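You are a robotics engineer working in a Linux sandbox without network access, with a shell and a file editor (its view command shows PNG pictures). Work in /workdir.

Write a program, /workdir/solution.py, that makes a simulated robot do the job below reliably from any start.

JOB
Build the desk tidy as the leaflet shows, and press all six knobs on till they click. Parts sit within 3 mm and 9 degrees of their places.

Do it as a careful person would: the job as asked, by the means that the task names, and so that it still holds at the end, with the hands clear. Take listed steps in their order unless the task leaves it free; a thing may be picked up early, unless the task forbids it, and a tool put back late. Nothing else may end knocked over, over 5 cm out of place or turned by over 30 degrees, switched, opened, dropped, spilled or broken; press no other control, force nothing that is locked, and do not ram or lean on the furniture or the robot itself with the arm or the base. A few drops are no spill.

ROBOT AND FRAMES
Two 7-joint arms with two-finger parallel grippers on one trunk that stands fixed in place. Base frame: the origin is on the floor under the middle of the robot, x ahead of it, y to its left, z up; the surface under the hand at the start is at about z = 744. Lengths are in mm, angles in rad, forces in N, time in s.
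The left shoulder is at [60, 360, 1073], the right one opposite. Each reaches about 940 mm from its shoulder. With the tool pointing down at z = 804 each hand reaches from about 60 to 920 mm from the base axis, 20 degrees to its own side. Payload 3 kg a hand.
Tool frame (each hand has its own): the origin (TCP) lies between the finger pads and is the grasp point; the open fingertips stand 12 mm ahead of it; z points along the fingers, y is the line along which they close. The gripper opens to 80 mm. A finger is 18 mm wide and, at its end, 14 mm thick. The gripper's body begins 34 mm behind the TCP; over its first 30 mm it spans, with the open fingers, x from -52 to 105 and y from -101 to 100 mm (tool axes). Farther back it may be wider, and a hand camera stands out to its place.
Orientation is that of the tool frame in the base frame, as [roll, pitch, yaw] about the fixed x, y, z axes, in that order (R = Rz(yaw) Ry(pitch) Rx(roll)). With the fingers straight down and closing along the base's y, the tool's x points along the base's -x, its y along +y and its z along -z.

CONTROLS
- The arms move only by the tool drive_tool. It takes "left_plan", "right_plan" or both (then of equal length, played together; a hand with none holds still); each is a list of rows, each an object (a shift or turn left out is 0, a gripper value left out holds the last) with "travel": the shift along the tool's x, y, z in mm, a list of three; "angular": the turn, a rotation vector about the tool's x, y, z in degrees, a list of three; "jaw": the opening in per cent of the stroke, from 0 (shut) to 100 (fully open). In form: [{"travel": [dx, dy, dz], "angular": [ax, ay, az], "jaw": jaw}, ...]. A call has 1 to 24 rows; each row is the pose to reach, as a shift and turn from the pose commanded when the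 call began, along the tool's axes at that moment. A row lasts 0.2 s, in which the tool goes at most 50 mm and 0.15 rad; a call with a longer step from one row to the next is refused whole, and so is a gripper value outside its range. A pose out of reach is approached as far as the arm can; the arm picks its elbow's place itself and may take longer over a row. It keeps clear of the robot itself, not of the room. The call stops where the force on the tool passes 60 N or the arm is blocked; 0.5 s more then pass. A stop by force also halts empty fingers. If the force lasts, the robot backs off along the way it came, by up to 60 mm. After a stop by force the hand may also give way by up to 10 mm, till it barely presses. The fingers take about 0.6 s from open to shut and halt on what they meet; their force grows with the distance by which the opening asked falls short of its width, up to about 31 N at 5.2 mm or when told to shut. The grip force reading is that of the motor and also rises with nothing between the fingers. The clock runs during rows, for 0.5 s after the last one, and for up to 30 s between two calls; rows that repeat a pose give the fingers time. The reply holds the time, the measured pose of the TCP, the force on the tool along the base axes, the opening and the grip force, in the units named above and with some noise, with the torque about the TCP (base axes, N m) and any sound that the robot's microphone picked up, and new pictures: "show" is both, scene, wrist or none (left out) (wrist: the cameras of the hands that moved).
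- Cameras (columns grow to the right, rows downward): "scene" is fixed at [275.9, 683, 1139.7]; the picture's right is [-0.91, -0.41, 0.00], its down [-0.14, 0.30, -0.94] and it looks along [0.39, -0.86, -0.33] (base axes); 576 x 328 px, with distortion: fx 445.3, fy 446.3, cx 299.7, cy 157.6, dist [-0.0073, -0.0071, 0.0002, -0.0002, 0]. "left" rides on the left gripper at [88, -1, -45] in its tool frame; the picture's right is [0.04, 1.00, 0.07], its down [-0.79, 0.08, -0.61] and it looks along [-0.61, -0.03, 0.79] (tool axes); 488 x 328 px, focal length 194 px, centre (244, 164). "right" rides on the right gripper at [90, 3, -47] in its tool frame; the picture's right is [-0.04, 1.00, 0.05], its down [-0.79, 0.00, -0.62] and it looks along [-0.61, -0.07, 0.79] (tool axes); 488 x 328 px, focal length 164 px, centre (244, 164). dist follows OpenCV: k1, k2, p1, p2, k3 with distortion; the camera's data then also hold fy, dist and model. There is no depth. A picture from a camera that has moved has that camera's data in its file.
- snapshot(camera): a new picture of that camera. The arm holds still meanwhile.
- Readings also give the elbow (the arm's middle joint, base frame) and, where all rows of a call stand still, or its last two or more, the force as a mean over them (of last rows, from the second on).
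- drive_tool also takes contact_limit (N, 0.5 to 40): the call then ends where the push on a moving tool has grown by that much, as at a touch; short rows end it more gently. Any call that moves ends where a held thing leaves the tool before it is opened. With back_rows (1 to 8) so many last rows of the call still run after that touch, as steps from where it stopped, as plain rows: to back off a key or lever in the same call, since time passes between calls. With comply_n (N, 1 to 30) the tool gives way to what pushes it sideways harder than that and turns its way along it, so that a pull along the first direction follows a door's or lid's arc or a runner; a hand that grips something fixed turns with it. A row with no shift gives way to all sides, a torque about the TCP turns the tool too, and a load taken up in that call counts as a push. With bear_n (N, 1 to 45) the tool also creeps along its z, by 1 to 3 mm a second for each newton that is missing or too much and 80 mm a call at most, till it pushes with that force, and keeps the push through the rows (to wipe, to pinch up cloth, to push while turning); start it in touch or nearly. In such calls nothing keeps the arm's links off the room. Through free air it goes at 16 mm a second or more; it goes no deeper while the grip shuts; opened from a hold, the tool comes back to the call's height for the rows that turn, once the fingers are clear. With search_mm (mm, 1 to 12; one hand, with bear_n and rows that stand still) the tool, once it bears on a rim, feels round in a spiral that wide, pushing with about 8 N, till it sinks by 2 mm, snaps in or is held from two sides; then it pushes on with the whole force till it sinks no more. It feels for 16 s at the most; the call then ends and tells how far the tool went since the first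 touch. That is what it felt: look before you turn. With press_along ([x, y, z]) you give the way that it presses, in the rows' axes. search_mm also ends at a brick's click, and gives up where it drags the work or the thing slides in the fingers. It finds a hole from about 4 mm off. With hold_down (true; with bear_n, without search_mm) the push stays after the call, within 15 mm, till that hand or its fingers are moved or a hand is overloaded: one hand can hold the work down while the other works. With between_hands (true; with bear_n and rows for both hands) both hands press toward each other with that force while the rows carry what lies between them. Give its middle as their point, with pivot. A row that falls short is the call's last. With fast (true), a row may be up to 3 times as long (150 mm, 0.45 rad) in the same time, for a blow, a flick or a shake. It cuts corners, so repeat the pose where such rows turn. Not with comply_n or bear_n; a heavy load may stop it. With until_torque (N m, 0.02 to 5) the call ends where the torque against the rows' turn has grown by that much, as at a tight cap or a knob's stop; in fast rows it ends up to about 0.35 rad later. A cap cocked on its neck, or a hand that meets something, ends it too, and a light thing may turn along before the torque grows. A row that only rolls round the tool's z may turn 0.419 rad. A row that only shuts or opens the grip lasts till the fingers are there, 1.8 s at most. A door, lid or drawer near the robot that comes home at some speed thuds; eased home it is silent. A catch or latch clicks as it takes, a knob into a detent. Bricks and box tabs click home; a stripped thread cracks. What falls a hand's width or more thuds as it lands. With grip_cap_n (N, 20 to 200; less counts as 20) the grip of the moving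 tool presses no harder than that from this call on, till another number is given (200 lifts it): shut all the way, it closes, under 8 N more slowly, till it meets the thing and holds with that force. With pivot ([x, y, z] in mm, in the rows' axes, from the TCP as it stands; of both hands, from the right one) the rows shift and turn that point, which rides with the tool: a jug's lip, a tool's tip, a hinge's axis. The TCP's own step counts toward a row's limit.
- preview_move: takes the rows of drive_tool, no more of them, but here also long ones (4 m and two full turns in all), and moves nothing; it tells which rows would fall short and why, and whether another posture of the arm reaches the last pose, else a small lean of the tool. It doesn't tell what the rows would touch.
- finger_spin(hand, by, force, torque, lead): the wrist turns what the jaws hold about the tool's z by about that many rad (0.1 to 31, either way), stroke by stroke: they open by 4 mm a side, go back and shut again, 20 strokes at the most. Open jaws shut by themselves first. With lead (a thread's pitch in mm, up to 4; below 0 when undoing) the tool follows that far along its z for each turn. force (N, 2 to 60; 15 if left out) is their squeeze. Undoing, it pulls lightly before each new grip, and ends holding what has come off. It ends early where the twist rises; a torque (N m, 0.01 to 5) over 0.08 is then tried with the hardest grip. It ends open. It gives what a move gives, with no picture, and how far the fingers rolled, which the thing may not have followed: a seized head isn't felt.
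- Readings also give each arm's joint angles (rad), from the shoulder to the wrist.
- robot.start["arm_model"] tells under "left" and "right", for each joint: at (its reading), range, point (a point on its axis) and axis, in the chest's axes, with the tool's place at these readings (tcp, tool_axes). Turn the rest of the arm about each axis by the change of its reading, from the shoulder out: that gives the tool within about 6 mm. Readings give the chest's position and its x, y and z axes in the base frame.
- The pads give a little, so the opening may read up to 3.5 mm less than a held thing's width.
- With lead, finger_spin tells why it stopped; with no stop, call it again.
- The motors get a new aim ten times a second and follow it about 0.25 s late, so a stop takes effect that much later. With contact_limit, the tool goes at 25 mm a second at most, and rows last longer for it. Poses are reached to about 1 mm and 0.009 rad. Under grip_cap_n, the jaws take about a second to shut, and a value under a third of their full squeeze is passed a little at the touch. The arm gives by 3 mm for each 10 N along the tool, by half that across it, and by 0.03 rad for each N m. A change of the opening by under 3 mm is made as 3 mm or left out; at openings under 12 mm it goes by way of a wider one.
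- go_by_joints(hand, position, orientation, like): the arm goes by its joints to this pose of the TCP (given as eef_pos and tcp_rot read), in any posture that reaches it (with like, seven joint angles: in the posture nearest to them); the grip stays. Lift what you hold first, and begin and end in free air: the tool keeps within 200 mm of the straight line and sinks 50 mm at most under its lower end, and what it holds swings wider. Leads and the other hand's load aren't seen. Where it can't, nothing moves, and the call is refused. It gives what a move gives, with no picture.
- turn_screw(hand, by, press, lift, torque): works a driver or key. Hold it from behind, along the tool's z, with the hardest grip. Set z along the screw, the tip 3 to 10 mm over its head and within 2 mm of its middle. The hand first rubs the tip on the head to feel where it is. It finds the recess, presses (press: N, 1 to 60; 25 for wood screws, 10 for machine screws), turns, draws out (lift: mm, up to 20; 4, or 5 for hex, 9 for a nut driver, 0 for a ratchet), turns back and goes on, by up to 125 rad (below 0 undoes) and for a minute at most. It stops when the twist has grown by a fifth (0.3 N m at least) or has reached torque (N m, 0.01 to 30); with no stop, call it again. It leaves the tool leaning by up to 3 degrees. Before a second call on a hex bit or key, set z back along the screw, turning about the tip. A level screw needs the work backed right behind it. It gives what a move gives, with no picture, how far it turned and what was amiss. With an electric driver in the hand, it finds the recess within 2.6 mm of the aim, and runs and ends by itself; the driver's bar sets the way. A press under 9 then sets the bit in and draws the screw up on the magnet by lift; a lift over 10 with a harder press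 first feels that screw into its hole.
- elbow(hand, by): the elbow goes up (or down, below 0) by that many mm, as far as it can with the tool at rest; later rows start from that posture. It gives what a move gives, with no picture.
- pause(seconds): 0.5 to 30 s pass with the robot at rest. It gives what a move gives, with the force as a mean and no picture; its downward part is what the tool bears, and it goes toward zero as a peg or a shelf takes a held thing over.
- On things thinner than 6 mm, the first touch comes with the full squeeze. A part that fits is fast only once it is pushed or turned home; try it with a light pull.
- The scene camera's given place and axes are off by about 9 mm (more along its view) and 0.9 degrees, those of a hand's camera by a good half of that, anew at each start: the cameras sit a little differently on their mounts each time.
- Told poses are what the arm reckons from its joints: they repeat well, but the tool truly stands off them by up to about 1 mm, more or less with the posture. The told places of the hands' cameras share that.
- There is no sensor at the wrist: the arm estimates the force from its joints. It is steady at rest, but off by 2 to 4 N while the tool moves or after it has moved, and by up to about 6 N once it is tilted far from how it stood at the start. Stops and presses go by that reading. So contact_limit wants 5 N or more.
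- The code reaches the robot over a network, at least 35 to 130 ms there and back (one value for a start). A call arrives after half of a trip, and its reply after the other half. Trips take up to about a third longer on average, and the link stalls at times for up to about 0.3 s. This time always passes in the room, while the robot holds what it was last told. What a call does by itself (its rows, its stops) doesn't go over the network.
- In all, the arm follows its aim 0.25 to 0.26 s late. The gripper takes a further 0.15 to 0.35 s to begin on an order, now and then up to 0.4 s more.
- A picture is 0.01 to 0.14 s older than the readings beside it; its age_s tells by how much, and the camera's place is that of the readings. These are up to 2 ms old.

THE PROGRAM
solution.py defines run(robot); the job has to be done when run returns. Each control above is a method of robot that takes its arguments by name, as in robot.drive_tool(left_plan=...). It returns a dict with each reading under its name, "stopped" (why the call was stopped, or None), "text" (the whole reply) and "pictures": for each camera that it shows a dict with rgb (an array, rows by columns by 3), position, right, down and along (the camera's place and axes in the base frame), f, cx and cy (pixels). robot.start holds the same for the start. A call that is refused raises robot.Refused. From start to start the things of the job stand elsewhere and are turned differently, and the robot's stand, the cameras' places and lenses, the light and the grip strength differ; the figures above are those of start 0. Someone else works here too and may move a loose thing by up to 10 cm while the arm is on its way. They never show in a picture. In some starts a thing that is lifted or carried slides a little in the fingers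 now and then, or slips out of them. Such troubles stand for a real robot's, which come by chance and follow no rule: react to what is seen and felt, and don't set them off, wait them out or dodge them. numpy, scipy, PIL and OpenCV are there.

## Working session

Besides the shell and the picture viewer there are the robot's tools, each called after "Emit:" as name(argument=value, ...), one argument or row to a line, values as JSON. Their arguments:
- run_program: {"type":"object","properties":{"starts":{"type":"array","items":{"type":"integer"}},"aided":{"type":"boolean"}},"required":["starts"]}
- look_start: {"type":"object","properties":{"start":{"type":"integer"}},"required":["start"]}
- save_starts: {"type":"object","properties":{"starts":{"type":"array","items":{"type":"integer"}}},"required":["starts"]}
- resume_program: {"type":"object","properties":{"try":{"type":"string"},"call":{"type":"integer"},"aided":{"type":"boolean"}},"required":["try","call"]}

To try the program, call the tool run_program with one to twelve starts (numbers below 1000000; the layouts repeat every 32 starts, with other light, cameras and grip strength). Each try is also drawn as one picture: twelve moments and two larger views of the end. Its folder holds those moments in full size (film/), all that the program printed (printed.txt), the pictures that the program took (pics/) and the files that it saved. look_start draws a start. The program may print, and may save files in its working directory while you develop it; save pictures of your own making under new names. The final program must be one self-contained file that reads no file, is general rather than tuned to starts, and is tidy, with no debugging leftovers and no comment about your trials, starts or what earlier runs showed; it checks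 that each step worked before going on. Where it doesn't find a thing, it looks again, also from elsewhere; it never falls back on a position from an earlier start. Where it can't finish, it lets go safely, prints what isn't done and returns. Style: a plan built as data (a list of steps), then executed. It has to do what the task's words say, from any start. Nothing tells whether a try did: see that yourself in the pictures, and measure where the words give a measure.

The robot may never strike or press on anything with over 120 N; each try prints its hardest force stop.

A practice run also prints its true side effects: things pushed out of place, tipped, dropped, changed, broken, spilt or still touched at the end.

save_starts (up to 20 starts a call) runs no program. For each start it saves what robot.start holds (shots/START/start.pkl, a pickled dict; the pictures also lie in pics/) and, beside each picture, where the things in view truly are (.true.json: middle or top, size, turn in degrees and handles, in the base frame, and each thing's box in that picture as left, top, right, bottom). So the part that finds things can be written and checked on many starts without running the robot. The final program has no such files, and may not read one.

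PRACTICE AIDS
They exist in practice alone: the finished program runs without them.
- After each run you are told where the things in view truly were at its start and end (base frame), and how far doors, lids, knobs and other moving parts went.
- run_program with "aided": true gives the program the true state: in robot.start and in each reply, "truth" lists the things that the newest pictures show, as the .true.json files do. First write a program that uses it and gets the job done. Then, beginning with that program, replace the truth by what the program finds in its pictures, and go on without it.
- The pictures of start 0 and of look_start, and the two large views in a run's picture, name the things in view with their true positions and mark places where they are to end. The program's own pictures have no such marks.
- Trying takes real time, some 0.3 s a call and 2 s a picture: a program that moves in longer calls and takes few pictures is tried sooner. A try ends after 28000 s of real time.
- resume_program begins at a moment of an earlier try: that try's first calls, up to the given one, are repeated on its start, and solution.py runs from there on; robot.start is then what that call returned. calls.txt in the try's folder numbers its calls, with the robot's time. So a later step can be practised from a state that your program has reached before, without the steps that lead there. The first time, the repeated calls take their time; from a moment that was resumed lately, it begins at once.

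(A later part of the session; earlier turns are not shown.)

```bash
cd /workdir && cat src/10_geometry.py src/20_shapes.py
```

```text
"""Builds the desk tidy: six posts, eight panels and six knobs, in the leaflet's order.

The hand cameras are calibrated on the kit itself, every part is located by fitting its
edges in the pictures, and each grasp is chosen by checking reach and clearance.
Lengths are in mm, poses are 4x4 matrices in the robot's base frame.
"""
import itertools
from dataclasses import dataclass, field
from functools import cached_property, partial

import cv2
import numpy as np
from scipy import ndimage
from scipy.optimize import differential_evolution, linear_sum_assignment
from scipy.spatial import ConvexHull
from scipy.spatial.transform import Rotation

# ---------------------------------------------------------------- poses and boxes

X, Y, Z = np.eye(3)
HANDS = ("left", "right")
SIDE = {"left": 1, "right": -1}
OTHER = {"left": "right", "right": "left"}


class Trouble(Exception):
    """A step did not work out; the message says what was seen or felt."""


def shift(x=0.0, y=0.0, z=0.0):
    pose = np.eye(4)
    pose[:3, 3] = x, y, z
    return pose


def motion(travel, rotation):
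    """The pose with this shift and this rotation vector (rad)."""
    pose = shift(*travel)
    pose[:3, :3] = cv2.Rodrigues(np.asarray(rotation, float))[0]
    return pose


def turn(axis, degrees):
    return motion((0, 0, 0), np.asarray(axis) * np.radians(degrees))


def inverse(pose):
    result = np.eye(4)
    result[:3, :3] = pose[:3, :3].T
    result[:3, 3] = -pose[:3, 3] @ pose[:3, :3]
    return result


def moved(pose, points):
    return np.asarray(points, float) @ pose[:3, :3].T + pose[:3, 3]


def nudged(pose, change):
    """The pose shifted by change[:3] and turned by change[3:6] about its origin, in base axes."""
    result = motion(pose[:3, 3] + change[:3], change[3:6])
    result[:3, :3] = result[:3, :3] @ pose[:3, :3]
    return result


def rotation_of(pose):
    return Rotation.from_matrix(pose[:3, :3]).as_rotvec()


def difference(goal, pose):
    """The change that nudges pose to goal."""
    return np.r_[goal[:3, 3] - pose[:3, 3], rotation_of(goal @ inverse(pose))]


def length(vectors):
    return np.sqrt(np.square(vectors).sum(-1))


def unit(vectors):
    vectors = np.asarray(vectors, float)
    return vectors / (length(vectors)[..., None] + 1e-12)


def dot(a, b):
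    return (a * b).sum(-1)


def cross(a, b):
    return a[..., [1, 2, 0]] * b[..., [2, 0, 1]] - a[..., [2, 0, 1]] * b[..., [1, 2, 0]]


def degrees_between(a, b):
    return np.degrees(np.arccos(np.clip(dot(unit(a), unit(b)), -1, 1)))


def along(position, axis):
    """A pose with its z on this axis and its y level."""
    z = unit(axis)
    y = unit(cross(Z, z)) if abs(z[2]) < 0.9999 else Y
    pose = shift(*position)
    pose[:3, :3] = np.c_[unit(cross(y, z)), cross(z, unit(cross(y, z))), z]
    return pose


def box(xs, ys, zs, pose=np.eye(4)):
    """An oriented box as five rows: its middle, its three axes and its half sizes."""
    spans = np.array([xs, ys, zs], float)
    return np.vstack([moved(pose, spans.mean(1)), pose[:3, :3].T, np.ptp(spans, axis=1) / 2])


def moved_boxes(pose, boxes):
    """The boxes at one pose, or at each of a stack of poses."""
    result = boxes @ np.swapaxes(pose[..., None, :3, :3], -1, -2)
    result[..., 0, :] += pose[..., None, :3, 3]
    result[..., 4, :] = boxes[:, 4]
    return result


def corners(one_box):
    signs = np.array(list(itertools.product((-1, 1), repeat=3)))
    return one_box[0] + (signs * one_box[4]) @ one_box[1:4]


def extents(boxes):
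    """How far each box reaches from its middle along the base's axes."""
    return np.einsum("nij,ni->nj", abs(boxes[:, 1:4]), boxes[:, 4])


def lowest(boxes):
    return (boxes[:, 0] - extents(boxes))[:, 2].min()


def gaps(first, second, enough):
    """For each first box, the gap to the nearest second one, by separating axes; below 0 they overlap."""
    apart = abs(first[:, None, 0] - second[None, :, 0]) - extents(first)[:, None] - extents(second)[None]
    i, j = np.nonzero((apart[..., 0] < enough) & (apart[..., 1] < enough) & (apart[..., 2] < enough))
    a, b = first[i], second[j]
    skew = cross(a[:, 1:4, None], b[:, None, 1:4]).reshape(-1, 9, 3) + 1e-6 * Z
    axes = np.concatenate([a[:, 1:4], b[:, 1:4], unit(skew), unit(a[:, :1] - b[:, :1] + 1e-6)], 1)
    spans = abs(axes @ (a[:, 0] - b[:, 0])[:, :, None])
    for boxes in (a, b):
        spans -= abs(axes @ boxes[:, 1:4].transpose(0, 2, 1)) @ boxes[:, 4, :, None]
    result = np.full(len(first), float(enough))
    np.minimum.at(result, i, spans[..., 0].max(1))
    return result


def clearance(first, second, enough=30.0):
    return gaps(first, second, enough).min()


# ---------------------------------------------------------------- the kit's shapes
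# Sizes are those of a kit of scale 1. The kit's frame lies in the middle of the mat's top,
# with x toward the leaflet. A panel's frame lies in the middle of its lower edge, with y
# across its faces; those of a post and a knob lie in their middles, with z along the hole.

MAT_X, MAT_Y, MAT_THICKNESS = 144.5, 329.1, 10.5
BASE_X, BASE_TOP, PITCH = 50.0, 11.7, 70.0
ROD_SHOULDER, ROD_TIP = 89.7, 101.7
RODS = [(BASE_X + i * PITCH / 2, j * PITCH) for i in (1, -1) for j in (0, 1, -1)]
RACK_Y, RACK_TOP, RACK_FLOOR = 190.0, 15.7, 2.7
RACK_SLOTS = [(x, y) for y in (RACK_Y, -RACK_Y) for x in (-90, -30, 30, 90)]
LEVELS = (-MAT_THICKNESS, -0.4, RACK_FLOOR, BASE_TOP, RACK_TOP)
POST_WIDTH, POST_LENGTH = 22.0, 79.6
KNOB_WIDTH, KNOB_HEIGHT = 22.0, 17.0
KNOB_PROFILE = [(9.5, -8.4), (10.8, -7.1), (10.8, 1.8), (10.35, 4.5), (9.1, 6.6), (7.0, 7.9), (3.0, 8.4)]
KNOB_HOLE = 2.8
PANEL_THICKNESS = 4.0
LEAFLET_LEAN = 30.0
LEAFLET_LINES = np.array([-1.58, -1.5, -0.5, 0.5, 1.5, 1.58])


def arched(side, middle):
    arch = [(28 * t, middle - (middle - side) * t * t) for t in np.linspace(1, -1, 7)]
    return [(-28, 0), (28, 0)] + arch


PANEL_OUTLINES = {
    "teal": arched(70, 76),
    "yellow": [(-28, 0), (28, 0), (28, 74), (-28, 44)],
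    "orange": arched(56, 62),
    "pink": arched(40, 46),
    "purple": [(-18, 0), (18, 0), (18, 8), (30, 8), (30, 52), (22, 60), (-22, 60), (-30, 52),
               (-30, 8), (-18, 8)],
}

# Colours as the logarithms of red over green and of blue over green.
COLOURS = {"teal": (-0.76, 0.08), "yellow": (0.2, -0.87), "orange": (0.56, -0.47),
           "pink": (0.65, 0.35), "purple": (0.33, 0.62), "knob": (0.97, 0.58)}
STOCK = {"post": 6, "teal": 2, "yellow": 2, "purple": 1, "orange": 1, "pink": 2, "knob": 6}


class Shape:
    """Points on a body's edges, the convex solids that hide things, and boxes for clearance.

    A row of `marks` holds a point, the edge's direction, the normals of its two faces, and
    the widths of these faces.
    """

    def __init__(self, marks=(), solids=(), boxes=()):
        self.marks = np.array(marks, float).reshape(-1, 5, 3)
        self.solids = [np.array(solid, float) for solid in solids]
        self.boxes = np.array(boxes, float).reshape(-1, 5, 3)
        self.planes = [np.unique(ConvexHull(s).equations.round(5), axis=0) for s in self.solids]

    def __add__(self, other):
        return Shape(np.r_[self.marks, other.marks], self.solids + other.solids,
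                     np.r_[self.boxes, other.boxes])

    def placed(self, pose):
        return Shape(moved_boxes(pose, self.marks), [moved(pose, s) for s in self.solids],
                     moved_boxes(pose, self.boxes))

    def scaled(self, scale):
        factors = np.array([scale, 1, 1, 1, scale])[:, None]
        return Shape(self.marks * factors, [s * scale for s in self.solids], self.boxes * factors)

    def hides(self, eye, points):
        """Which of the points this shape hides from the eye, all in the shape's frame."""
        hidden = np.zeros(len(points), bool)
        rays = unit(eye - points)
        for solid, planes in zip(self.solids, self.planes):
            middle = solid.mean(0)
            miss = np.square(eye - middle).sum() - np.square(rays @ (eye - middle))
            near = np.flatnonzero(miss < np.square(solid - middle).sum(1).max())
            if len(near):
                slope = rays[near] @ planes[:, :3].T + 1e-9
                reach = -(points[near] @ planes[:, :3].T + planes[:, 3] + 0.1) / slope
                enter = np.where(slope < 0, reach, 0).max(1).clip(0.5)
                leave = np.where(slope > 0, reach, np.inf).min(1)
                hidden[near] |= enter < np.minimum(leave, length(eye - points[near]))
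        return hidden


def edge(start, end, normals, widths, spacing):
    start, end = np.array(start, float), np.array(end, float)
    count = max(1, int(length(end - start) / spacing) - 1)
    return [[start + (end - start) * (i + 1) / (count + 1), unit(end - start), *normals,
             (*widths, 0)] for i in range(count)]


def prism_marks(outline, low, high, spacing, foot=True):
    """Edge points of an upright prism over an anticlockwise outline."""
    ring = np.c_[np.array(outline, float), np.zeros(len(outline))]
    sides = np.roll(ring, -1, 0) - ring
    normals, widths = unit(np.cross(sides, Z)), length(sides)
    marks = []
    for i, corner in enumerate(ring):
        for height, normal in [(high, Z), (low, -Z)][:1 + foot]:
            marks += edge(corner + height * Z, corner + sides[i] + height * Z, (normals[i], normal),
                          (high - low, 20), spacing)
        if cross(normals[i - 1], normals[i])[2] > 0.5 and high - low > spacing:
            marks += edge(corner + low * Z, corner + high * Z, (normals[i - 1], normals[i]),
                          (widths[i - 1], widths[i]), 1.5 * spacing)
    return marks


def block(xs, ys, zs, spacing=None, foot=True):
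    """A cuboid; with no spacing it only hides things and stands in the way."""
    outline = [(xs[0], ys[0]), (xs[1], ys[0]), (xs[1], ys[1]), (xs[0], ys[1])]
    marks = prism_marks(outline, *zs, spacing, foot) if spacing else []
    return Shape(marks, [corners(box(xs, ys, zs))], [box(xs, ys, zs)])


def around(middle, half):
    return middle - half, middle + half


def post_shape():
    half, lip, floor, bore, end = POST_WIDTH / 2, 2.6, 6.5, 3.5, POST_LENGTH / 2
    side = [(half, -half), (half, -lip), (floor, -lip), (floor, lip), (half, lip)]
    quarters = [turn(Z, 90 * i) for i in range(4)]
    outline = np.vstack([side @ quarter[:2, :2].T for quarter in quarters])
    mouth = Shape(block(around(0, bore), around(0, bore), (end - 1, end), 2, False).marks)
    mouth.marks[:, 2] = Z
    solids = [corners(box((lip, half), (lip, half), (-end, end), quarter)) for quarter in quarters]
    solids.append(corners(box(around(0, floor), around(0, floor), (-end, end))))
    body = Shape(prism_marks(outline, -end, end, 2.5), solids,
                 [box(around(0, half), around(0, half), (-end, end))])
    return body + mouth + mouth.placed(turn(X, 180))


def panel_shape(outline):
    half = PANEL_THICKNESS / 2
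    ring = np.array(outline, float)
    solid = [(x, y, z) for x, y in ring for z in (-half, half)]
    top = ring[ring[:, 1] > 20][::-1]
    cuts = np.linspace(ring[:, 0].min(), ring[:, 0].max(), 5)
    boxes = [box(span, (0, np.interp(span, *top.T).max()), (-half, half)) for span in zip(cuts, cuts[1:])]
    return Shape(prism_marks(ring, -half, half, 2.5), [solid], boxes).placed(turn(X, 90))


def knob_shape():
    angles = np.linspace(0, 2 * np.pi, 12, endpoint=False)
    solid = [(r * np.cos(a), r * np.sin(a), z) for r, z in KNOB_PROFILE for a in angles]
    half = KNOB_WIDTH / 2
    boxes = [box(around(0, half), around(0, 0.42 * half), around(0, KNOB_HEIGHT / 2), turn(Z, a))
             for a in (0, 45, 90, 135)]
    return Shape([], [solid], boxes)


def mat_shape():
    """The mat with its two racks and its pegs."""
    shape = block(around(0, MAT_X), around(0, MAT_Y), (-MAT_THICKNESS, 0), 12, False)
    for side in (1, -1):
        shape += block(around(0, 104.7), around(side * RACK_Y, 36), (0, RACK_TOP), 8)
        for x in (-75, 0, 75):
            shape += block(around(x, 2.5), around(side * 284, 2.5), (0, 13))
    return shape


def base_shape():
    """The tidy's base with its slot and its six rods."""
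    shape = block(around(BASE_X, 57), around(0, 92), (0, BASE_TOP), 5, False)
    slot = block(around(BASE_X, 2.2), around(-PITCH / 2, 18.6), (BASE_TOP - 1, BASE_TOP), 3, False).marks
    slot[:, 2] = Z
    shape += Shape(slot, [], [box(around(BASE_X, 63), around(0, 98), (0, 7))])
    for x, y in RODS:
        rod = block(around(x, 2.9), around(y, 2.9), (BASE_TOP, ROD_TIP), 2.5, False)
        shape += Shape(rod.marks[rod.marks[:, 0, 2] < ROD_SHOULDER - 1], rod.solids, rod.boxes)
    return shape


FINGER = (block((-9, 9), (0, 14), (-7, 12)) + block((-11, 11), (11, 26.5), (-35, -23.5))
          + block((-10, 10), (-12, 0), (-22, 0)).placed(shift(0, 14, -5.5) @ turn(X, 34.5)))
PALM = block((-21, 21), (-102, 102), (-72, -33))
WRIST = np.array([
    box((-21, 21), (-102, 102), (-100, -34)),
    box((-32, 32), (-102, 102), (-115, -75)),
    box((-53, -20), (-18, 18), (-82, -44)),
    box((-46, 46), (-46, 46), (-260, -100)),
    box((-85, 0), (0, 85), (-150, -105)),
])
CAMERA_BODY = np.array([box((-14, 14), (-14, 14), (-31, -2))])


@dataclass(eq=False)
class Thing:
    kind: str
    shape: Shape
    pose: np.ndarray
    built_in: bool = False

    @property
    def position(self):
        return self.pose[:3, 3]

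    @property
    def middle(self):
        return self.boxes[:, 0].mean(0)

    @property
    def boxes(self):
        return moved_boxes(self.pose, self.shape.boxes)
```

```bash
cd /workdir && cat src/30_fit.py src/40_arms.py
```

```text
# ---------------------------------------------------------------- fitting shapes to pictures


@dataclass(eq=False)
class Lens:
    """How a hand camera truly sits against its told place."""
    error: np.ndarray = field(default_factory=lambda: np.eye(4))


class View:
    """One picture of a hand camera, with the fingers that stand in it."""

    def __init__(self, picture, hand, lens, tool, gap):
        self.hand, self.lens, self.tool = hand, lens, tool
        self.told = shift(*picture["position"])
        axes = np.c_[picture["right"], picture["down"], picture["along"]]
        self.told[:3, :3] = Rotation.from_matrix(axes).as_matrix()
        self.inner = np.array([[picture["f"], 0, picture["cx"] - 0.5],
                               [0, picture.get("fy", picture["f"]), picture["cy"] - 0.5], [0, 0, 1]])
        self.rgb = np.asarray(picture["rgb"], np.float32)
        if picture.get("dist") is not None:
            self.rgb = cv2.undistort(self.rgb, self.inner, np.asarray(picture["dist"], float))
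        self.gripper = [Thing("finger", FINGER, tool @ turn(Z, a) @ shift(y=gap / 2 - 1, z=1)) for a in (0, 180)]
        self.gripper.append(Thing("palm", PALM, tool))

    @property
    def camera(self):
        return self.told @ self.lens.error

    def move(self, change):
        self.told, self.tool = change @ self.told, change @ self.tool
        for thing in self.gripper:
            thing.pose = change @ thing.pose

    def matrix(self, camera=None):
        """The 3x4 projection, with the calibrated camera or a trial one."""
        return self.inner @ inverse(self.camera if camera is None else camera)[:3]

    def shows(self, points, things=()):
        """Which points lie in the picture and behind neither the things nor the fingers."""
        pixels, depth = project(self.matrix(), points)
        seen = (depth > 20) & (pixels > 3).all(1) & (pixels < np.array(self.rgb.shape[1::-1]) - 4).all(1)
        eye = self.camera[:3, 3]
        for thing in [*self.gripper, *things]:
            back = inverse(thing.pose)
            seen[seen] = ~thing.shape.hides(moved(back, eye), moved(back, points[seen]))
        return seen

    @cached_property
    def layers(self):
        """For each pixel: how much whiter it is than its surroundings, its colour, and its weight."""
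        free = np.ones(self.rgb.shape[:2], np.float32)
        for thing in self.gripper:
            for solid in thing.shape.solids:
                pixels = project(self.matrix() @ thing.pose, solid)[0].clip(-3000, 3000)
                cv2.fillConvexPoly(free, cv2.convexHull(pixels.round().astype(np.int32)), 0)
        weight = cv2.blur(cv2.erode(free, np.ones((7, 7)), borderValue=0), (7, 7))
        logs = np.log(self.rgb + 10)
        white = logs.min(2) - cv2.GaussianBlur(logs.min(2), (0, 0), 15)
        return np.dstack([white, logs[..., ::2] - logs[..., 1:2], weight])

    def layers_at(self, points):
        return sample(self.layers, project(self.matrix().astype(np.float32), points)[0])


def project(matrix, points):
    rays = points @ matrix[:, :3].T + matrix[:, 3]
    return rays[..., :2] / np.maximum(rays[..., 2:], 1e-3), rays[..., 2]


def sample(image, pixels, outside=0.0, smooth=cv2.INTER_LINEAR):
    """The image's values at a two-dimensional array of pixel places."""
    return cv2.remap(image, pixels.astype(np.float32), None, smooth, borderValue=(outside,) * 4)


def knob_outline(eye, scale):
    """Points and directions of a knob's outline and hole as seen from the eye, in the knob's frame."""
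    angles = np.linspace(0, 2 * np.pi, 40, endpoint=False)
    cloud = scale * np.vstack([np.c_[r * np.cos(angles), r * np.sin(angles), np.full(40, z)]
                               for r, z in KNOB_PROFILE])
    seen = moved(inverse(along(eye, -eye)), cloud)
    flat = seen[:, :2] / seen[:, 2:]
    ring = ConvexHull(flat).vertices
    ring = np.r_[ring, ring[0]]
    run = np.r_[0, np.cumsum(length(np.diff(flat[ring], axis=0)))]
    stations = (np.arange(40) + 0.5) / 40 * run[-1]
    points = np.array([np.interp(stations, run, cloud[ring, k]) for k in range(3)]).T
    directions = unit(np.diff(cloud[ring], axis=0))[np.searchsorted(run, stations) - 1]
    if unit(eye)[2] < -0.6:
        circle = np.c_[np.cos(angles), np.sin(angles), 0 * angles][::4]
        points = np.r_[points, scale * (KNOB_HOLE * circle - KNOB_HEIGHT / 2 * Z)]
        directions = np.r_[directions, np.cross(Z, circle)]
    return points, directions


def visible_marks(view, thing, others):
    """The thing's edge points and directions (in its own frame) that the view shows cleanly."""
    eye = moved(inverse(thing.pose), view.camera[:3, 3])
    if thing.kind == "knob":
        points, directions = knob_outline(eye, 2 * thing.shape.boxes[0, 4, 2] / KNOB_HEIGHT)
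    else:
        marks = thing.shape.marks
        rays = eye - marks[:, 0]
        facing = np.einsum("nij,nj->ni", marks[:, 2:4], unit(rays))
        breadth = facing * marks[:, 4, :2] * (view.inner[0, 0] / length(rays))[:, None]
        keep = (facing > 0.02).any(1) & ~((breadth > 0.3) & (breadth < 1.8)).any(1)
        keep[keep] = ~thing.shape.hides(eye, marks[keep, 0])
        points, directions = marks[keep, 0], marks[keep, 1]
    seen = view.shows(moved(thing.pose, points), [other for other in others if other is not thing])
    return points[seen], directions[seen]


def find_edges(view, matrix, points, directions, radius):
    """For each edge point: the nearby edge in the picture, its normal, and its contrast."""
    pixels = project(matrix, points)[0]
    tangents = unit(project(matrix, points + 0.5 * directions)[0] - pixels)
    normals = tangents[:, ::-1] * [1, -1]
    offsets = np.arange(-radius - 1, radius + 1.01, 0.5)
    line = pixels[:, None] + offsets[:, None] * normals[:, None]
    profile = sum(sample(view.rgb, line + k * tangents[:, None], smooth=cv2.INTER_CUBIC) for k in (-1, 0, 1)) / 3
    slope = length(profile[:, 2:] - profile[:, :-2])
    before, here, after = slope[:, :-2], slope[:, 1:-1], slope[:, 2:]
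    offsets = offsets[2:-2]
    merit = ((here >= before) & (here > after)) * here * np.exp(-1.5 * np.square(offsets / radius))
    best = np.arange(len(points)), merit.argmax(1)
    bend = np.minimum(before[best] - 2 * here[best] + after[best], -1e-6)
    found = offsets[best[1]] + np.clip(0.25 * (before[best] - after[best]) / bend, -0.25, 0.25)
    return pixels + found[:, None] * normals, normals, here[best] * (merit[best] > 0)


@dataclass
class Fit:
    values: np.ndarray
    spread: np.ndarray
    agreement: float
    count: int


def fit_edges(sights, model, sigmas, radii):
    """Finds the values for which model(values), one projection for each sight, meets the pictures.

    A sight is (view, points, directions); sigmas say how far each value may be from zero,
    and radii how many pixels around each edge are searched in each round.
    """
    sigmas = np.asarray(sigmas, float)
    values, steps = np.zeros(len(sigmas)), np.diag(sigmas * 1e-3)
    used = [i for i, sight in enumerate(sights) if len(sight[1])]
    normal, agreeing = np.diag(sigmas ** -2.0), 0
    for radius in radii:
        matrices = np.array(model(values))
        edges = {i: find_edges(sights[i][0], matrices[i], *sights[i][1:], radius) for i in used}
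        slopes = np.array([(np.array(model(values + step)) - matrices) / step.sum() for step in steps])
        for tolerance in (radius / 2, radius / 3, radius / 5):
            normal, pull, agreeing = np.diag(sigmas ** -2.0), -values / sigmas ** 2, 0
            matrices = model(values)
            for i in used:
                points, (targets, normals, contrast) = sights[i][1], edges[i]
                pixels, depth = project(matrices[i], points)
                miss = ((pixels - targets) * normals).sum(1)
                weight = np.clip((contrast - 3) / 15, 0, 1) / np.square(1 + np.square(miss / tolerance) / 2) * 4
                by_ray = np.c_[normals, -(normals * pixels).sum(1)] / depth[:, None]
                by_matrix = by_ray[:, :, None] * np.c_[points, np.ones(len(points))][:, None]
                jacobian = by_matrix.reshape(-1, 12) @ slopes[:, i].reshape(-1, 12).T
                normal += jacobian.T @ (jacobian * weight[:, None])
                pull -= jacobian.T @ (weight * miss)
                agreeing += (np.clip((contrast - 3) / 6, 0, 1) * (abs(miss) < 0.7)).sum()
            values = values + np.linalg.solve(normal, pull)
    count = sum(len(sight[1]) for sight in sights)
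    return Fit(values, np.sqrt(np.diag(np.linalg.inv(normal))), agreeing / max(count, 1), count)


def fit_thing(thing, views, others, sigmas, radii=(3, 2, 1.5), frame=None):
    """Moves the thing, along and about its own axes or the frame's, to where the views show it."""
    frame = thing.pose if frame is None else frame
    within = inverse(frame) @ thing.pose
    sights = [(view, *visible_marks(view, thing, others)) for view in views]
    matrices = np.array([view.matrix() @ frame for view in views]).reshape(-1, 3, 4)
    fit = fit_edges(sights, lambda v: matrices @ (motion(v[:3], v[3:]) @ within), sigmas, radii)
    thing.pose = frame @ motion(fit.values[:3], fit.values[3:]) @ within
    return fit


def register(view, anchors, others, radii=(2.5, 1.5, 1.5)):
    """Corrects the view's told pose by the things of known place that it shows."""
    marks = [(thing.pose, *visible_marks(view, thing, others)) for thing in anchors]
    points = np.vstack([moved(pose, places) for pose, places, _ in marks])
    directions = np.vstack([ways @ pose[:3, :3].T for pose, _, ways in marks])
    mount = inverse(view.tool) @ view.camera
    fit = fit_edges([(view, points, directions)], lambda v: [view.matrix(nudged(view.tool, v) @ mount)],
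                    [0.5] * 3 + [0.002] * 3, radii)
    view.move(nudged(view.tool, fit.values) @ inverse(view.tool))
    return fit


# ---------------------------------------------------------------- the arms

DOWN = np.diag([-1.0, 1, -1, 1])
SHOULDER = {hand: np.array([60.0, 360.0 * SIDE[hand], 1073.0]) for hand in HANDS}
UPPER_ARM, FOREARM, WRIST_OFFSET, TOOL_LENGTH = 326.6, 392.8, 88.0, 207.0
FULL_STRETCH = 711.0
STROKE = 80.0
ROW_TRAVEL, ROW_TURN, ROWS_PER_CALL = 42.0, 0.13, 24
REST = {hand: shift(380, 500 * SIDE[hand], 1040) @ DOWN for hand in HANDS}


@dataclass
class Posture:
    """An estimate, with the elbow up, of how the arm stands at a pose; angles in degrees."""
    wrist: np.ndarray
    forearm: np.ndarray
    stretch: float
    swivel: float
    bend: float
    roll: float

    @property
    def strain(self):
        """0 for an easy posture, more toward the joints' ends, infinite beyond them."""
        possible = ((270 < self.stretch) & (self.stretch < FULL_STRETCH) & (abs(self.swivel) < 115)
                    & (14 < self.bend) & (self.bend < 150) & (abs(self.roll + 45) < 150))
        excess = [(self.stretch - 680) / 20, (abs(self.swivel) - 60) / 40, (28 - self.bend) / 10,
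                  (abs(self.roll + 45) - 120) / 30]
        return np.where(possible, np.maximum(excess, 0).sum(0), np.inf)


def posture(hand, pose):
    """The posture at one pose, or at each of a stack of poses."""
    axis = pose[..., :3, 2]
    flange = pose[..., :3, 3] - TOOL_LENGTH * axis - SHOULDER[hand]
    forearm = unit(unit(flange) - 0.5 * Z)
    for _ in range(4):
        offset = unit(cross(axis, cross(forearm, axis)))
        wrist = flange - WRIST_OFFSET * offset
        stretch = length(wrist)
        cosine = (FOREARM ** 2 + stretch ** 2 - UPPER_ARM ** 2) / (2 * FOREARM * stretch)
        dip = (np.arccos(np.minimum(1.0, cosine)) + np.radians(12.1))[..., None]
        level = unit(cross(Z, wrist))
        forearm = unit(np.cos(dip) * wrist - np.sin(dip) * cross(wrist, level))
    swivel = np.arctan2(dot(axis, level), dot(axis, cross(level, forearm)))
    roll = np.arctan2(dot(-offset, pose[..., :3, 1]), dot(-offset, pose[..., :3, 0]))
    return Posture(wrist + SHOULDER[hand], forearm, stretch, np.degrees(swivel),
                   degrees_between(forearm, axis), (SIDE[hand] * np.degrees(roll) + 225) % 360 - 225)


def within_reach(hand, pose, stretch=FULL_STRETCH - 1):
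    """The pose, drawn level toward the shoulder as far as the arm's length asks."""
    for _ in range(3):
        stance = posture(hand, pose)
        if stance.stretch <= stretch:
            break
        pose = shift(*unit((SHOULDER[hand] - stance.wrist)[:2]) * (stance.stretch - stretch + 0.2)) @ pose
    return pose


def straight(start, goal, step=ROW_TRAVEL):
    """Poses from the start (left out) to the goal, one for each row."""
    change = difference(goal, start)
    count = int(max(length(change[:3]) / step, length(change[3:]) / ROW_TURN)) + 1
    return [nudged(start, change * (i + 1) / count) for i in range(count)]


def sweep(hand, start, goal):
    """Poses from the start (left out) to the goal that roll the wrist the way its joint allows."""
    def lean_and_heading(pose):
        lean = unit(cross(-Z, pose[:3, 2])) * np.arccos(np.clip(-pose[2, 2], -1, 1))
        upright = motion((0, 0, 0), -lean) @ pose @ DOWN
        heading = np.degrees(np.arctan2(upright[1, 0], upright[0, 0]))
        stance = posture(hand, pose)
        expected = np.degrees(np.arctan2(stance.forearm[1], stance.forearm[0])) + SIDE[hand] * stance.roll
        return np.r_[pose[:3, 3], lean, heading + 360 * round((expected - heading) / 360)]

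    first, last = lean_and_heading(start), lean_and_heading(goal)
    change = last - first
    angle = np.hypot(length(change[3:6]), np.radians(change[6]))
    count = int(1.05 * max(length(change[:3]) / ROW_TRAVEL, angle / ROW_TURN)) + 1
    between = [first + change * i / count for i in range(1, count)]
    return [within_reach(hand, motion(v[:3], v[3:6]) @ turn(Z, v[6]) @ DOWN) for v in between] + [goal]


class Arms:
    """The robot's controls in terms of poses in the base frame."""

    def __init__(self, robot):
        self.robot, self.reading = robot, robot.start
        self.bias = {hand: np.zeros(6) for hand in HANDS}
        self.aim = {hand: self.pose(hand) for hand in HANDS}
        self.lens = {hand: Lens() for hand in HANDS}
        self.mount = {}

    def told_pose(self, hand):
        pose = shift(*self.reading[f"{hand}_eef_pos"])
        pose[:3, :3] = Rotation.from_euler("xyz", self.reading[f"{hand}_tcp_rot"]).as_matrix()
        return pose

    def pose(self, hand):
        return nudged(self.told_pose(hand), self.bias[hand])

    def set_pose(self, hand, seen):
        """Takes the pose that a picture has shown as the one in which the tool truly stands."""
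        self.aim[hand] = seen @ inverse(self.pose(hand)) @ self.aim[hand]
        self.bias[hand] = difference(seen, self.told_pose(hand))

    def gap(self, hand):
        return self.reading[f"{hand}_finger_gap"]

    def force(self, hand):
        return np.array(self.reading[f"{hand}_ft_force"], float)

    def boxes(self, hand, gap):
        """The hand's boxes in the tool's frame."""
        fingers = [moved_boxes(turn(Z, a) @ shift(y=gap / 2), FINGER.boxes) for a in (0, 180)]
        return np.vstack([*fingers, WRIST, moved_boxes(self.mount[hand] @ self.lens[hand].error, CAMERA_BODY)])

    def look(self, hand):
        picture = self.robot.snapshot(camera=hand)["pictures"][hand]
        view = View(picture, hand, self.lens[hand], self.told_pose(hand), self.gap(hand))
        self.mount.setdefault(hand, inverse(view.tool) @ view.told)
        return view

    def rows(self, hand, poses):
        steps = [inverse(self.aim[hand]) @ pose for pose in poses]
        return [{"travel": s[:3, 3].tolist(), "angular": np.degrees(rotation_of(s)).tolist()} for s in steps]

    def drive(self, hand, waypoints, step=ROW_TRAVEL, gap=None, settle=1, **options):
        """Goes through the waypoints, and returns why the robot stopped early, if it did."""
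        poses = [self.aim[hand]]
        for waypoint in waypoints:
            poses += straight(poses[-1], waypoint, step)
        poses = poses[1:] + poses[-1:] * settle
        for first in range(0, len(poses), ROWS_PER_CALL):
            batch = poses[first:first + ROWS_PER_CALL]
            rows = self.rows(hand, batch)
            if gap is not None:
                rows[0]["jaw"] = float(np.clip(100 * gap / STROKE, 0, 100))
            self.reading = self.robot.drive_tool(**{f"{hand}_plan": rows}, **options)
            self.aim[hand] = motion(batch[-1][:3, 3], rotation_of(batch[-1]))
            miss = difference(self.aim[hand], self.pose(hand))
            short = length(miss[:3]) > 4 + 0.35 * length(self.force(hand)) or length(miss[3:]) > 0.06
            if self.reading["stopped"] or short or "bear_n" in options:
                self.aim[hand] = self.pose(hand)
                return self.reading["stopped"] or "fell short"
        return None

    def set_gap(self, hand, gap):
        self.drive(hand, [], gap=gap, settle=2)
        return self.gap(hand)
```

```bash
cd /workdir && cat src/50_find.py
```

```text
# ---------------------------------------------------------------- finding the kit

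TABLE_HEIGHT = 744.0


def plane(pose, xs, ys):
    """A grid of points on the pose's xy plane, rows along x."""
    x, y = np.meshgrid(xs, ys, indexing="ij")
    return moved(pose, np.stack([x, y, 0 * x], -1)).astype(np.float32)


def blend(views, points):
    """Whiteness and colour at the points, from the views that look down on them from near by."""
    total, count = 0, 0.1
    for view in views:
        layers = view.layers_at(points)
        rays = view.camera[:3, 3].astype(np.float32) - points
        weight = layers[..., 3:] * np.square(200 * rays[..., 2:] / np.square(rays).sum(-1, keepdims=True))
        total, count = total + weight * layers[..., :3], count + weight
    return total / count


def rough_kit(views):
    """The kit's pose to about a centimetre, from the pattern of the blue mat, and how well it fits."""
    cell = 5.0
    xs, ys = np.arange(150, 1100, cell), np.arange(-800, 800, cell)
    ground = plane(shift(z=TABLE_HEIGHT + MAT_THICKNESS), xs, ys)
    total, count = 0, 0
    for view in views:
        layers = view.layers_at(ground)
        blue, seen = layers[..., 2] - layers[..., 1], layers[..., 3].copy()
        blue -= cv2.blur(blue * seen, (41, 41)) / (cv2.blur(seen, (41, 41)) + 1e-3)
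        total, count = total + seen * np.clip(blue, -0.3, 0.3), count + seen
    picture = (total / (count + 0.5)).astype(np.float32)
    us, vs = np.arange(-260, 261, cell), np.arange(-400, 401, cell)
    matches = []
    for heading in np.arange(-36, 36.1, 1.5):
        x, y, _ = np.moveaxis(plane(turn(Z, -heading), us, vs), -1, 0) / 0.96
        rack = (abs(x) < 105) & (abs(abs(y) - RACK_Y) < 36)
        base = (abs(x - BASE_X) < 57) & (abs(y) < 92)
        mat = (abs(x) < MAT_X) & (abs(y) < MAT_Y) & ~rack & ~base
        area = (abs(x) < MAT_X + 40) & (abs(y) < MAT_Y + 50)
        pattern = ((mat - mat[area].mean()) * area).astype(np.float32)
        _, score, _, (j, i) = cv2.minMaxLoc(cv2.matchTemplate(picture, pattern, cv2.TM_CCORR))
        pose = shift(xs[i] - us[0], ys[j] - vs[0], TABLE_HEIGHT + MAT_THICKNESS) @ turn(Z, heading)
        matches.append((pose, score / abs(pattern).sum()))
    return max(matches, key=lambda match: match[1])


def fit_kit(views, kit, scale, rounds):
    """Fits the kit's pose and scale and both cameras' mounts; returns pose, scale and agreement."""
    nominal = mat_shape() + base_shape()
    lenses = {view.hand: view.lens for view in views}
    sigmas = [15, 15, 15, 0.0005, 0.0005, 0.05, 0.04] + 2 * ([4] * 3 + [0.007] * 3) + [0.25] * 3 * len(views)
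    for radii in rounds:
        whole = Thing("kit", nominal.scaled(scale), kit)
        sights = [(view, *visible_marks(view, whole, [])) for view in views]

        def model(values):
            pose = kit @ motion(values[:3], values[3:6]) @ np.diag([1 + values[6]] * 3 + [1])
            errors = {hand: motion(v[:3], v[3:]) for hand, v in zip(HANDS, values[7:19].reshape(2, 6))}
            return [view.matrix(shift(*slack) @ view.camera @ errors[view.hand]) @ pose
                    for view, slack in zip(views, values[19:].reshape(-1, 3))]

        fit = fit_edges(sights, model, sigmas, radii)
        kit, scale = kit @ motion(fit.values[:3], fit.values[3:6]), scale * (1 + fit.values[6])
        for hand, change in zip(HANDS, fit.values[7:19].reshape(2, 6)):
            lenses[hand].error = lenses[hand].error @ motion(change[:3], change[3:])
    return kit, scale, fit.agreement


def calibrate(views, rough):
    """Fits the kit from first guesses at several heights, till one agrees with the pictures."""
    for height, scale in itertools.product((-4, -12, 4, -18, 10), (0.96, 1.0, 0.92)):
        for view in views:
            view.lens.error = np.eye(4)
        kit, scale, agreement = fit_kit(views, rough @ shift(z=height), scale,
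                                        [(10, 8, 6), (6, 4, 3), (3, 2, 2), (1.5, 1.5)])
        if agreement > 0.8:
            return kit, scale
    raise Trouble("the kit's edges do not fit the pictures")


def find_leaflet(views, table):
    """The leaflet on its stand: the leaning plane behind the mat on which the views agree most."""
    ys = np.arange(-400, 400, 4)
    details = []
    for view in views:
        white = view.layers[..., 0]
        detail = cv2.GaussianBlur(white, (0, 0), 1) - cv2.GaussianBlur(white, (0, 0), 4)
        details.append(np.clip(detail, -0.15, 0.15) * view.layers[..., 3])

    def sheet(x, heading):
        return table @ shift(x) @ turn(Z, heading) @ turn(Y, LEAFLET_LEAN - 90)

    def accord(place):
        points = plane(sheet(*place), np.arange(10, 200, 4), ys)
        seen = np.array([sample(detail, project(view.matrix().astype(np.float32), points)[0])
                         for view, detail in zip(views, details)])
        return (np.square(seen.sum(0)) - np.square(seen).sum(0)) / (np.square(seen).sum(0).mean(0) + 0.01)

    best = (215, 0)
    for xs, headings in ((np.arange(-80, 81, 8), np.arange(-21, 22, 3)), (np.arange(-6, 7, 2), np.arange(-2, 2.1, 0.5))):
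        best = max(itertools.product(best[0] + xs, best[1] + headings), key=lambda place: accord(place).mean())
    ys = np.arange(-450, 450)
    white = np.median(blend(views, plane(sheet(*best), np.arange(10, 150, 2), ys))[..., 0], 0)
    lines = ndimage.maximum_filter1d(np.clip(ndimage.gaussian_filter1d(white, 4) - white, 0, 0.08), 2)
    middle, column = max(itertools.product(range(-200, 200), np.arange(115, 150, 0.5)),
                         key=lambda c: np.interp(c[0] + c[1] * LEAFLET_LINES, ys, lines).sum())
    shape = block((-5, 2.25 * column), around(0, 1.57 * column), (-100, 1))
    return Thing("leaflet", shape, sheet(*best) @ shift(y=middle))


# ---------------------------------------------------------------- finding the parts

CELL = 2.0


def nearest_views(views, point, others, count=10):
    showing = [view for view in views if view.shows(point[None], others)[0]]
    return sorted(showing, key=lambda view: length(view.camera[:3, 3] - point))[:count]


def local_mean(picture, inside, heading=0.0):
    """The picture's mean over the region inside(x, y), turned to the heading, around each place."""
    span = np.arange(-46, 47, CELL)
    x, y, _ = np.moveaxis(plane(turn(Z, -heading), span, span), -1, 0)
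    kernel = inside(x, y).astype(np.float32)
    return cv2.filter2D(np.float32(picture), -1, kernel / kernel.sum())


def ring_mean(picture, inner, outer):
    return local_mean(picture, lambda x, y: (inner <= np.hypot(x, y)) & (np.hypot(x, y) < outer))


def peaks(score, least):
    return list(zip(*np.nonzero((score == ndimage.maximum_filter(score, 11)) & (score > least))))


def standing_posts(views, ground, scale):
    """Scores, places and first guesses where the views show a post's end with its dark bore."""
    points = ground + np.float32(scale * POST_LENGTH * Z)
    white = blend(views, points)[..., 0]
    face = ring_mean(white, 5, 11)
    score = np.minimum(face - ring_mean(white, 0, 2.5), 3 * (face - ring_mean(white, 16, 22)))
    angles = np.linspace(0, 2 * np.pi, 48, endpoint=False)
    circle = scale * np.c_[np.cos(angles), np.sin(angles), 0 * angles]
    for peak in peaks(score, 0.15):
        rim = blend(views, points[peak] + np.array([9 * circle, 11 * circle, 13 * circle]))[..., 0]
        heading = np.angle((rim * np.exp(4j * angles)).sum(), deg=True) / 4 + 45
        yield score[peak], points[peak], [shift(*points[peak] - scale * POST_LENGTH / 2 * Z) @ turn(Z, heading)]


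def align_stripes(views, scale, face, seed):
    """The post whose upper face, near this one, shows its two white stripes best."""
    across = [(-17, -0.5), (-13, -1), (-9.5, 1.2), (-4.5, 1.2), (0, -1.8), (4.5, 1.2), (9.5, 1.2), (13, -1), (17, -0.5)]
    probes = [(x, y, 0, weight) for x in range(-32, 33, 8) for y, weight in across]
    probes += [(side * x, y, 0, weight) for side in (1, -1) for x, weight in ((38, 2), (42, -2)) for y in (-7, 7)]
    probes = scale * np.array(probes)

    def dullness(changes):
        turns = Rotation.from_euler("xyz", changes[3:].T).as_matrix()
        points = probes[:, :3] @ turns.transpose(0, 2, 1) + changes[:3].T[:, None]
        return -blend(views, moved(face, points).astype(np.float32))[..., 0] @ probes[:, 3]

    bounds = [(-15, 15), (-9, 9), (-13, 22), (-0.8, 0.8), (-0.8, 0.8), (-0.25, 0.25)]
    best = differential_evolution(dullness, bounds, popsize=30, maxiter=50, recombination=0.9, seed=seed,
                                  polish=False, vectorized=True, updating="deferred").x
    change = motion(best[:3], Rotation.from_euler("xyz", best[3:]).as_rotvec())
    return face @ change @ shift(z=-scale * POST_WIDTH / 2) @ turn(Y, 90)


def lying_posts(views, ground, scale):
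    """Scores, places and first guesses where the views show a white bar of a post's size."""
    points = ground + np.float32(scale * POST_WIDTH * Z)
    white = blend(views, points)[..., 0]
    headings, scores = np.arange(0, 180, 10), []
    for heading in headings:
        bar = local_mean(white, lambda x, y: (abs(x) < 38) & (abs(y) < 10), heading)
        flanks = [local_mean(white, lambda x, y: (abs(x) < 38) & (abs(y - 18) < 5), heading + a) for a in (0, 180)]
        scores.append(bar - np.maximum(*flanks))
    score, best = np.max(scores, 0), np.argmax(scores, 0)
    for peak in peaks(score, 0.08):
        face = shift(*points[peak]) @ turn(Z, headings[best[peak]])
        align = partial(align_stripes, nearest_views(views, points[peak], []), scale, face)
        yield score[peak], points[peak], map(align, range(2))


def loose_knobs(views, ground, scale):
    """Scores, places and first guesses where the views show a spot of the knobs' colour."""
    points = ground + np.float32(scale * KNOB_HEIGHT / 2 * Z)
    tint = blend(views, points)[..., 1:] @ unit(COLOURS["knob"])
    spot = ring_mean(tint, 0, 11)
    score = np.minimum(spot - 0.3, spot - ring_mean(tint, 18, 24))
    attitudes = [np.eye(4), turn(Y, 180)] + [turn(Z, a) @ turn(Y, b) for b in (90, 35, 145) for a in range(0, 360, 60)]
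    for peak in peaks(score, 0.2):
        yield score[peak], points[peak], [shift(*points[peak]) @ attitude for attitude in attitudes]


class Scene:
    """Where the kit, the leaflet and all parts are."""

    def __init__(self, views, kit, scale):
        self.kit, self.scale = kit, scale
        shapes = {kind: panel_shape(outline) for kind, outline in PANEL_OUTLINES.items()}
        shapes.update(post=post_shape(), knob=knob_shape(), mat=mat_shape(), base=base_shape())
        self.shapes = {kind: shape.scaled(scale) for kind, shape in shapes.items()}
        self.mat, self.base = self.thing("mat", kit), self.thing("base", kit)
        self.table = Thing("table", block((-900, 900), (-1200, 1200), (-40, 0)), self.place(0, 0, -MAT_THICKNESS))
        self.leaflet = find_leaflet(views, self.table.pose)
        self.parts, self.log = [], []

    def thing(self, kind, pose):
        return Thing(kind, self.shapes[kind], pose)

    def place(self, x, y, z, heading=0.0):
        """The pose at these nominal coordinates of the kit."""
        return self.kit @ shift(*self.scale * np.array([x, y, z])) @ turn(Z, heading)

    def others(self, *left_out):
        return [thing for thing in [self.table, self.mat, self.base, self.leaflet, *self.parts]
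                if thing not in left_out]

    def obstacles(self, *left_out):
        return np.vstack([thing.boxes for thing in self.others(*left_out)])

    def missing(self, kind):
        return STOCK[kind] - sum(part.kind == kind for part in self.parts)

    def hover(self, thing):
        """How far the thing's corners are from what could bear it; below 0 they sink in."""
        tips = np.array([box(*np.c_[tip, tip]) for tip in np.vstack(thing.shape.solids)])
        return clearance(moved_boxes(thing.pose, tips), self.obstacles(thing))

    def settle(self, thing):
        """Stands a thing that seems to rest flat exactly on the level under it."""
        upward = abs(thing.pose[2, :3]).argmax()
        axis = thing.pose[:3, upward] * np.sign(thing.pose[2, upward])
        if degrees_between(axis, Z) < (9 if thing.kind == "knob" and upward == 2 else 2.5):
            thing.pose = nudged(thing.pose, np.r_[0, 0, 0, cross(axis, self.kit[:3, 2])])
        foot = moved(inverse(self.kit) @ thing.pose, np.vstack(thing.shape.solids))[:, 2].min()
        error = min(self.scale * np.array(LEVELS) - foot, key=abs)
        if abs(error) < 2:
            thing.pose = shift(z=error) @ thing.pose
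        return thing

    def best_fit(self, kind, guesses, views, sigmas):
        """The thing that the best of the first guesses leads to, and how credible it is (0 to 1)."""
        views = nearest_views(views, self.thing(kind, guesses[0]).middle + 8 * Z, self.others())
        best = (None, 0.0)
        for guess, radius in itertools.product(guesses, (2.5, 5)):
            thing = self.thing(kind, guess)
            fit_thing(thing, views, self.others(), sigmas, (radius, 0.8 * radius, 2))
            fit = fit_thing(thing, views, self.others(), sigmas, (2, 1.5))
            unsupported = 0 if kind in PANEL_OUTLINES else max(0, abs(self.hover(thing)) - 1.5)
            credit = fit.agreement * min(1, fit.count / 40) - 0.05 * unsupported
            if credit > best[1]:
                best = (thing, credit)
            if credit > (0.95 if kind == "knob" else 0.85):
                break
        return best

    def find_racked_panels(self, views):
        """Tells by colour which panel stands in which slot of the racks, and fits each."""
        kinds = [kind for kind in PANEL_OUTLINES for _ in range(STOCK[kind])]
        stand_ins = [self.thing("orange", self.place(x, y, RACK_FLOOR, 90)) for x, y in RACK_SLOTS]
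        colours = []
        for panel in stand_ins:
            points = plane(panel.pose @ turn(X, 90), (-21, -17, 17, 21), (22, 26, 30, 34)).reshape(-1, 3)
            rest = [other for other in stand_ins if other is not panel]
            seen = [view.layers_at(points[None])[0, view.shows(points, rest), 1:3] for view in views]
            colours.append(np.median(np.vstack(seen), 0))
        unlike = length(np.array(colours)[:, None] - [COLOURS[kind] for kind in kinds])
        for panel, k in zip(stand_ins, linear_sum_assignment(unlike)[1]):
            self.parts.append(self.thing(kinds[k], panel.pose))
        for panel in self.parts[-len(kinds):]:
            self.parts.remove(panel)
            guesses = [panel.pose @ turn(Z, a) for a in (0, 180)]
            found, agreement = self.best_fit(panel.kind, guesses, views, (2, 1, 0.5, 0.03, 0.01, 0.02))
            if agreement > 0.6:
                self.parts.append(self.settle(found))
            self.log.append((panel.kind, 0, agreement))

    def find_loose(self, kind, views, xs=(-290, 290), ys=(-530, 530)):
        """Adds the missing posts or knobs that the views show in this area of the kit's frame."""
        finders = {"post": (standing_posts, lying_posts), "knob": (loose_knobs,)}[kind]
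        grounds = [plane(self.place(0, 0, z), np.arange(*xs, CELL), np.arange(*ys, CELL)) for z in (0, -MAT_THICKNESS)]
        candidates = [c for finder in finders for ground in grounds for c in finder(views, ground, self.scale)]
        for score, point, guesses in sorted(candidates, key=lambda c: -c[0])[:40]:
            core = np.array([box(*np.c_[point, point])])
            if self.missing(kind) and clearance(core, self.obstacles(self.table, self.mat)) > 3:
                found, agreement = self.best_fit(kind, list(guesses), views, (4, 4, 6, 0.2, 0.2, 0.3))
                self.log.append((kind, score, agreement))
                if agreement > 0.66 and clearance(found.boxes, self.obstacles(self.table, self.mat)) > -6:
                    self.parts.append(self.settle(found))
```

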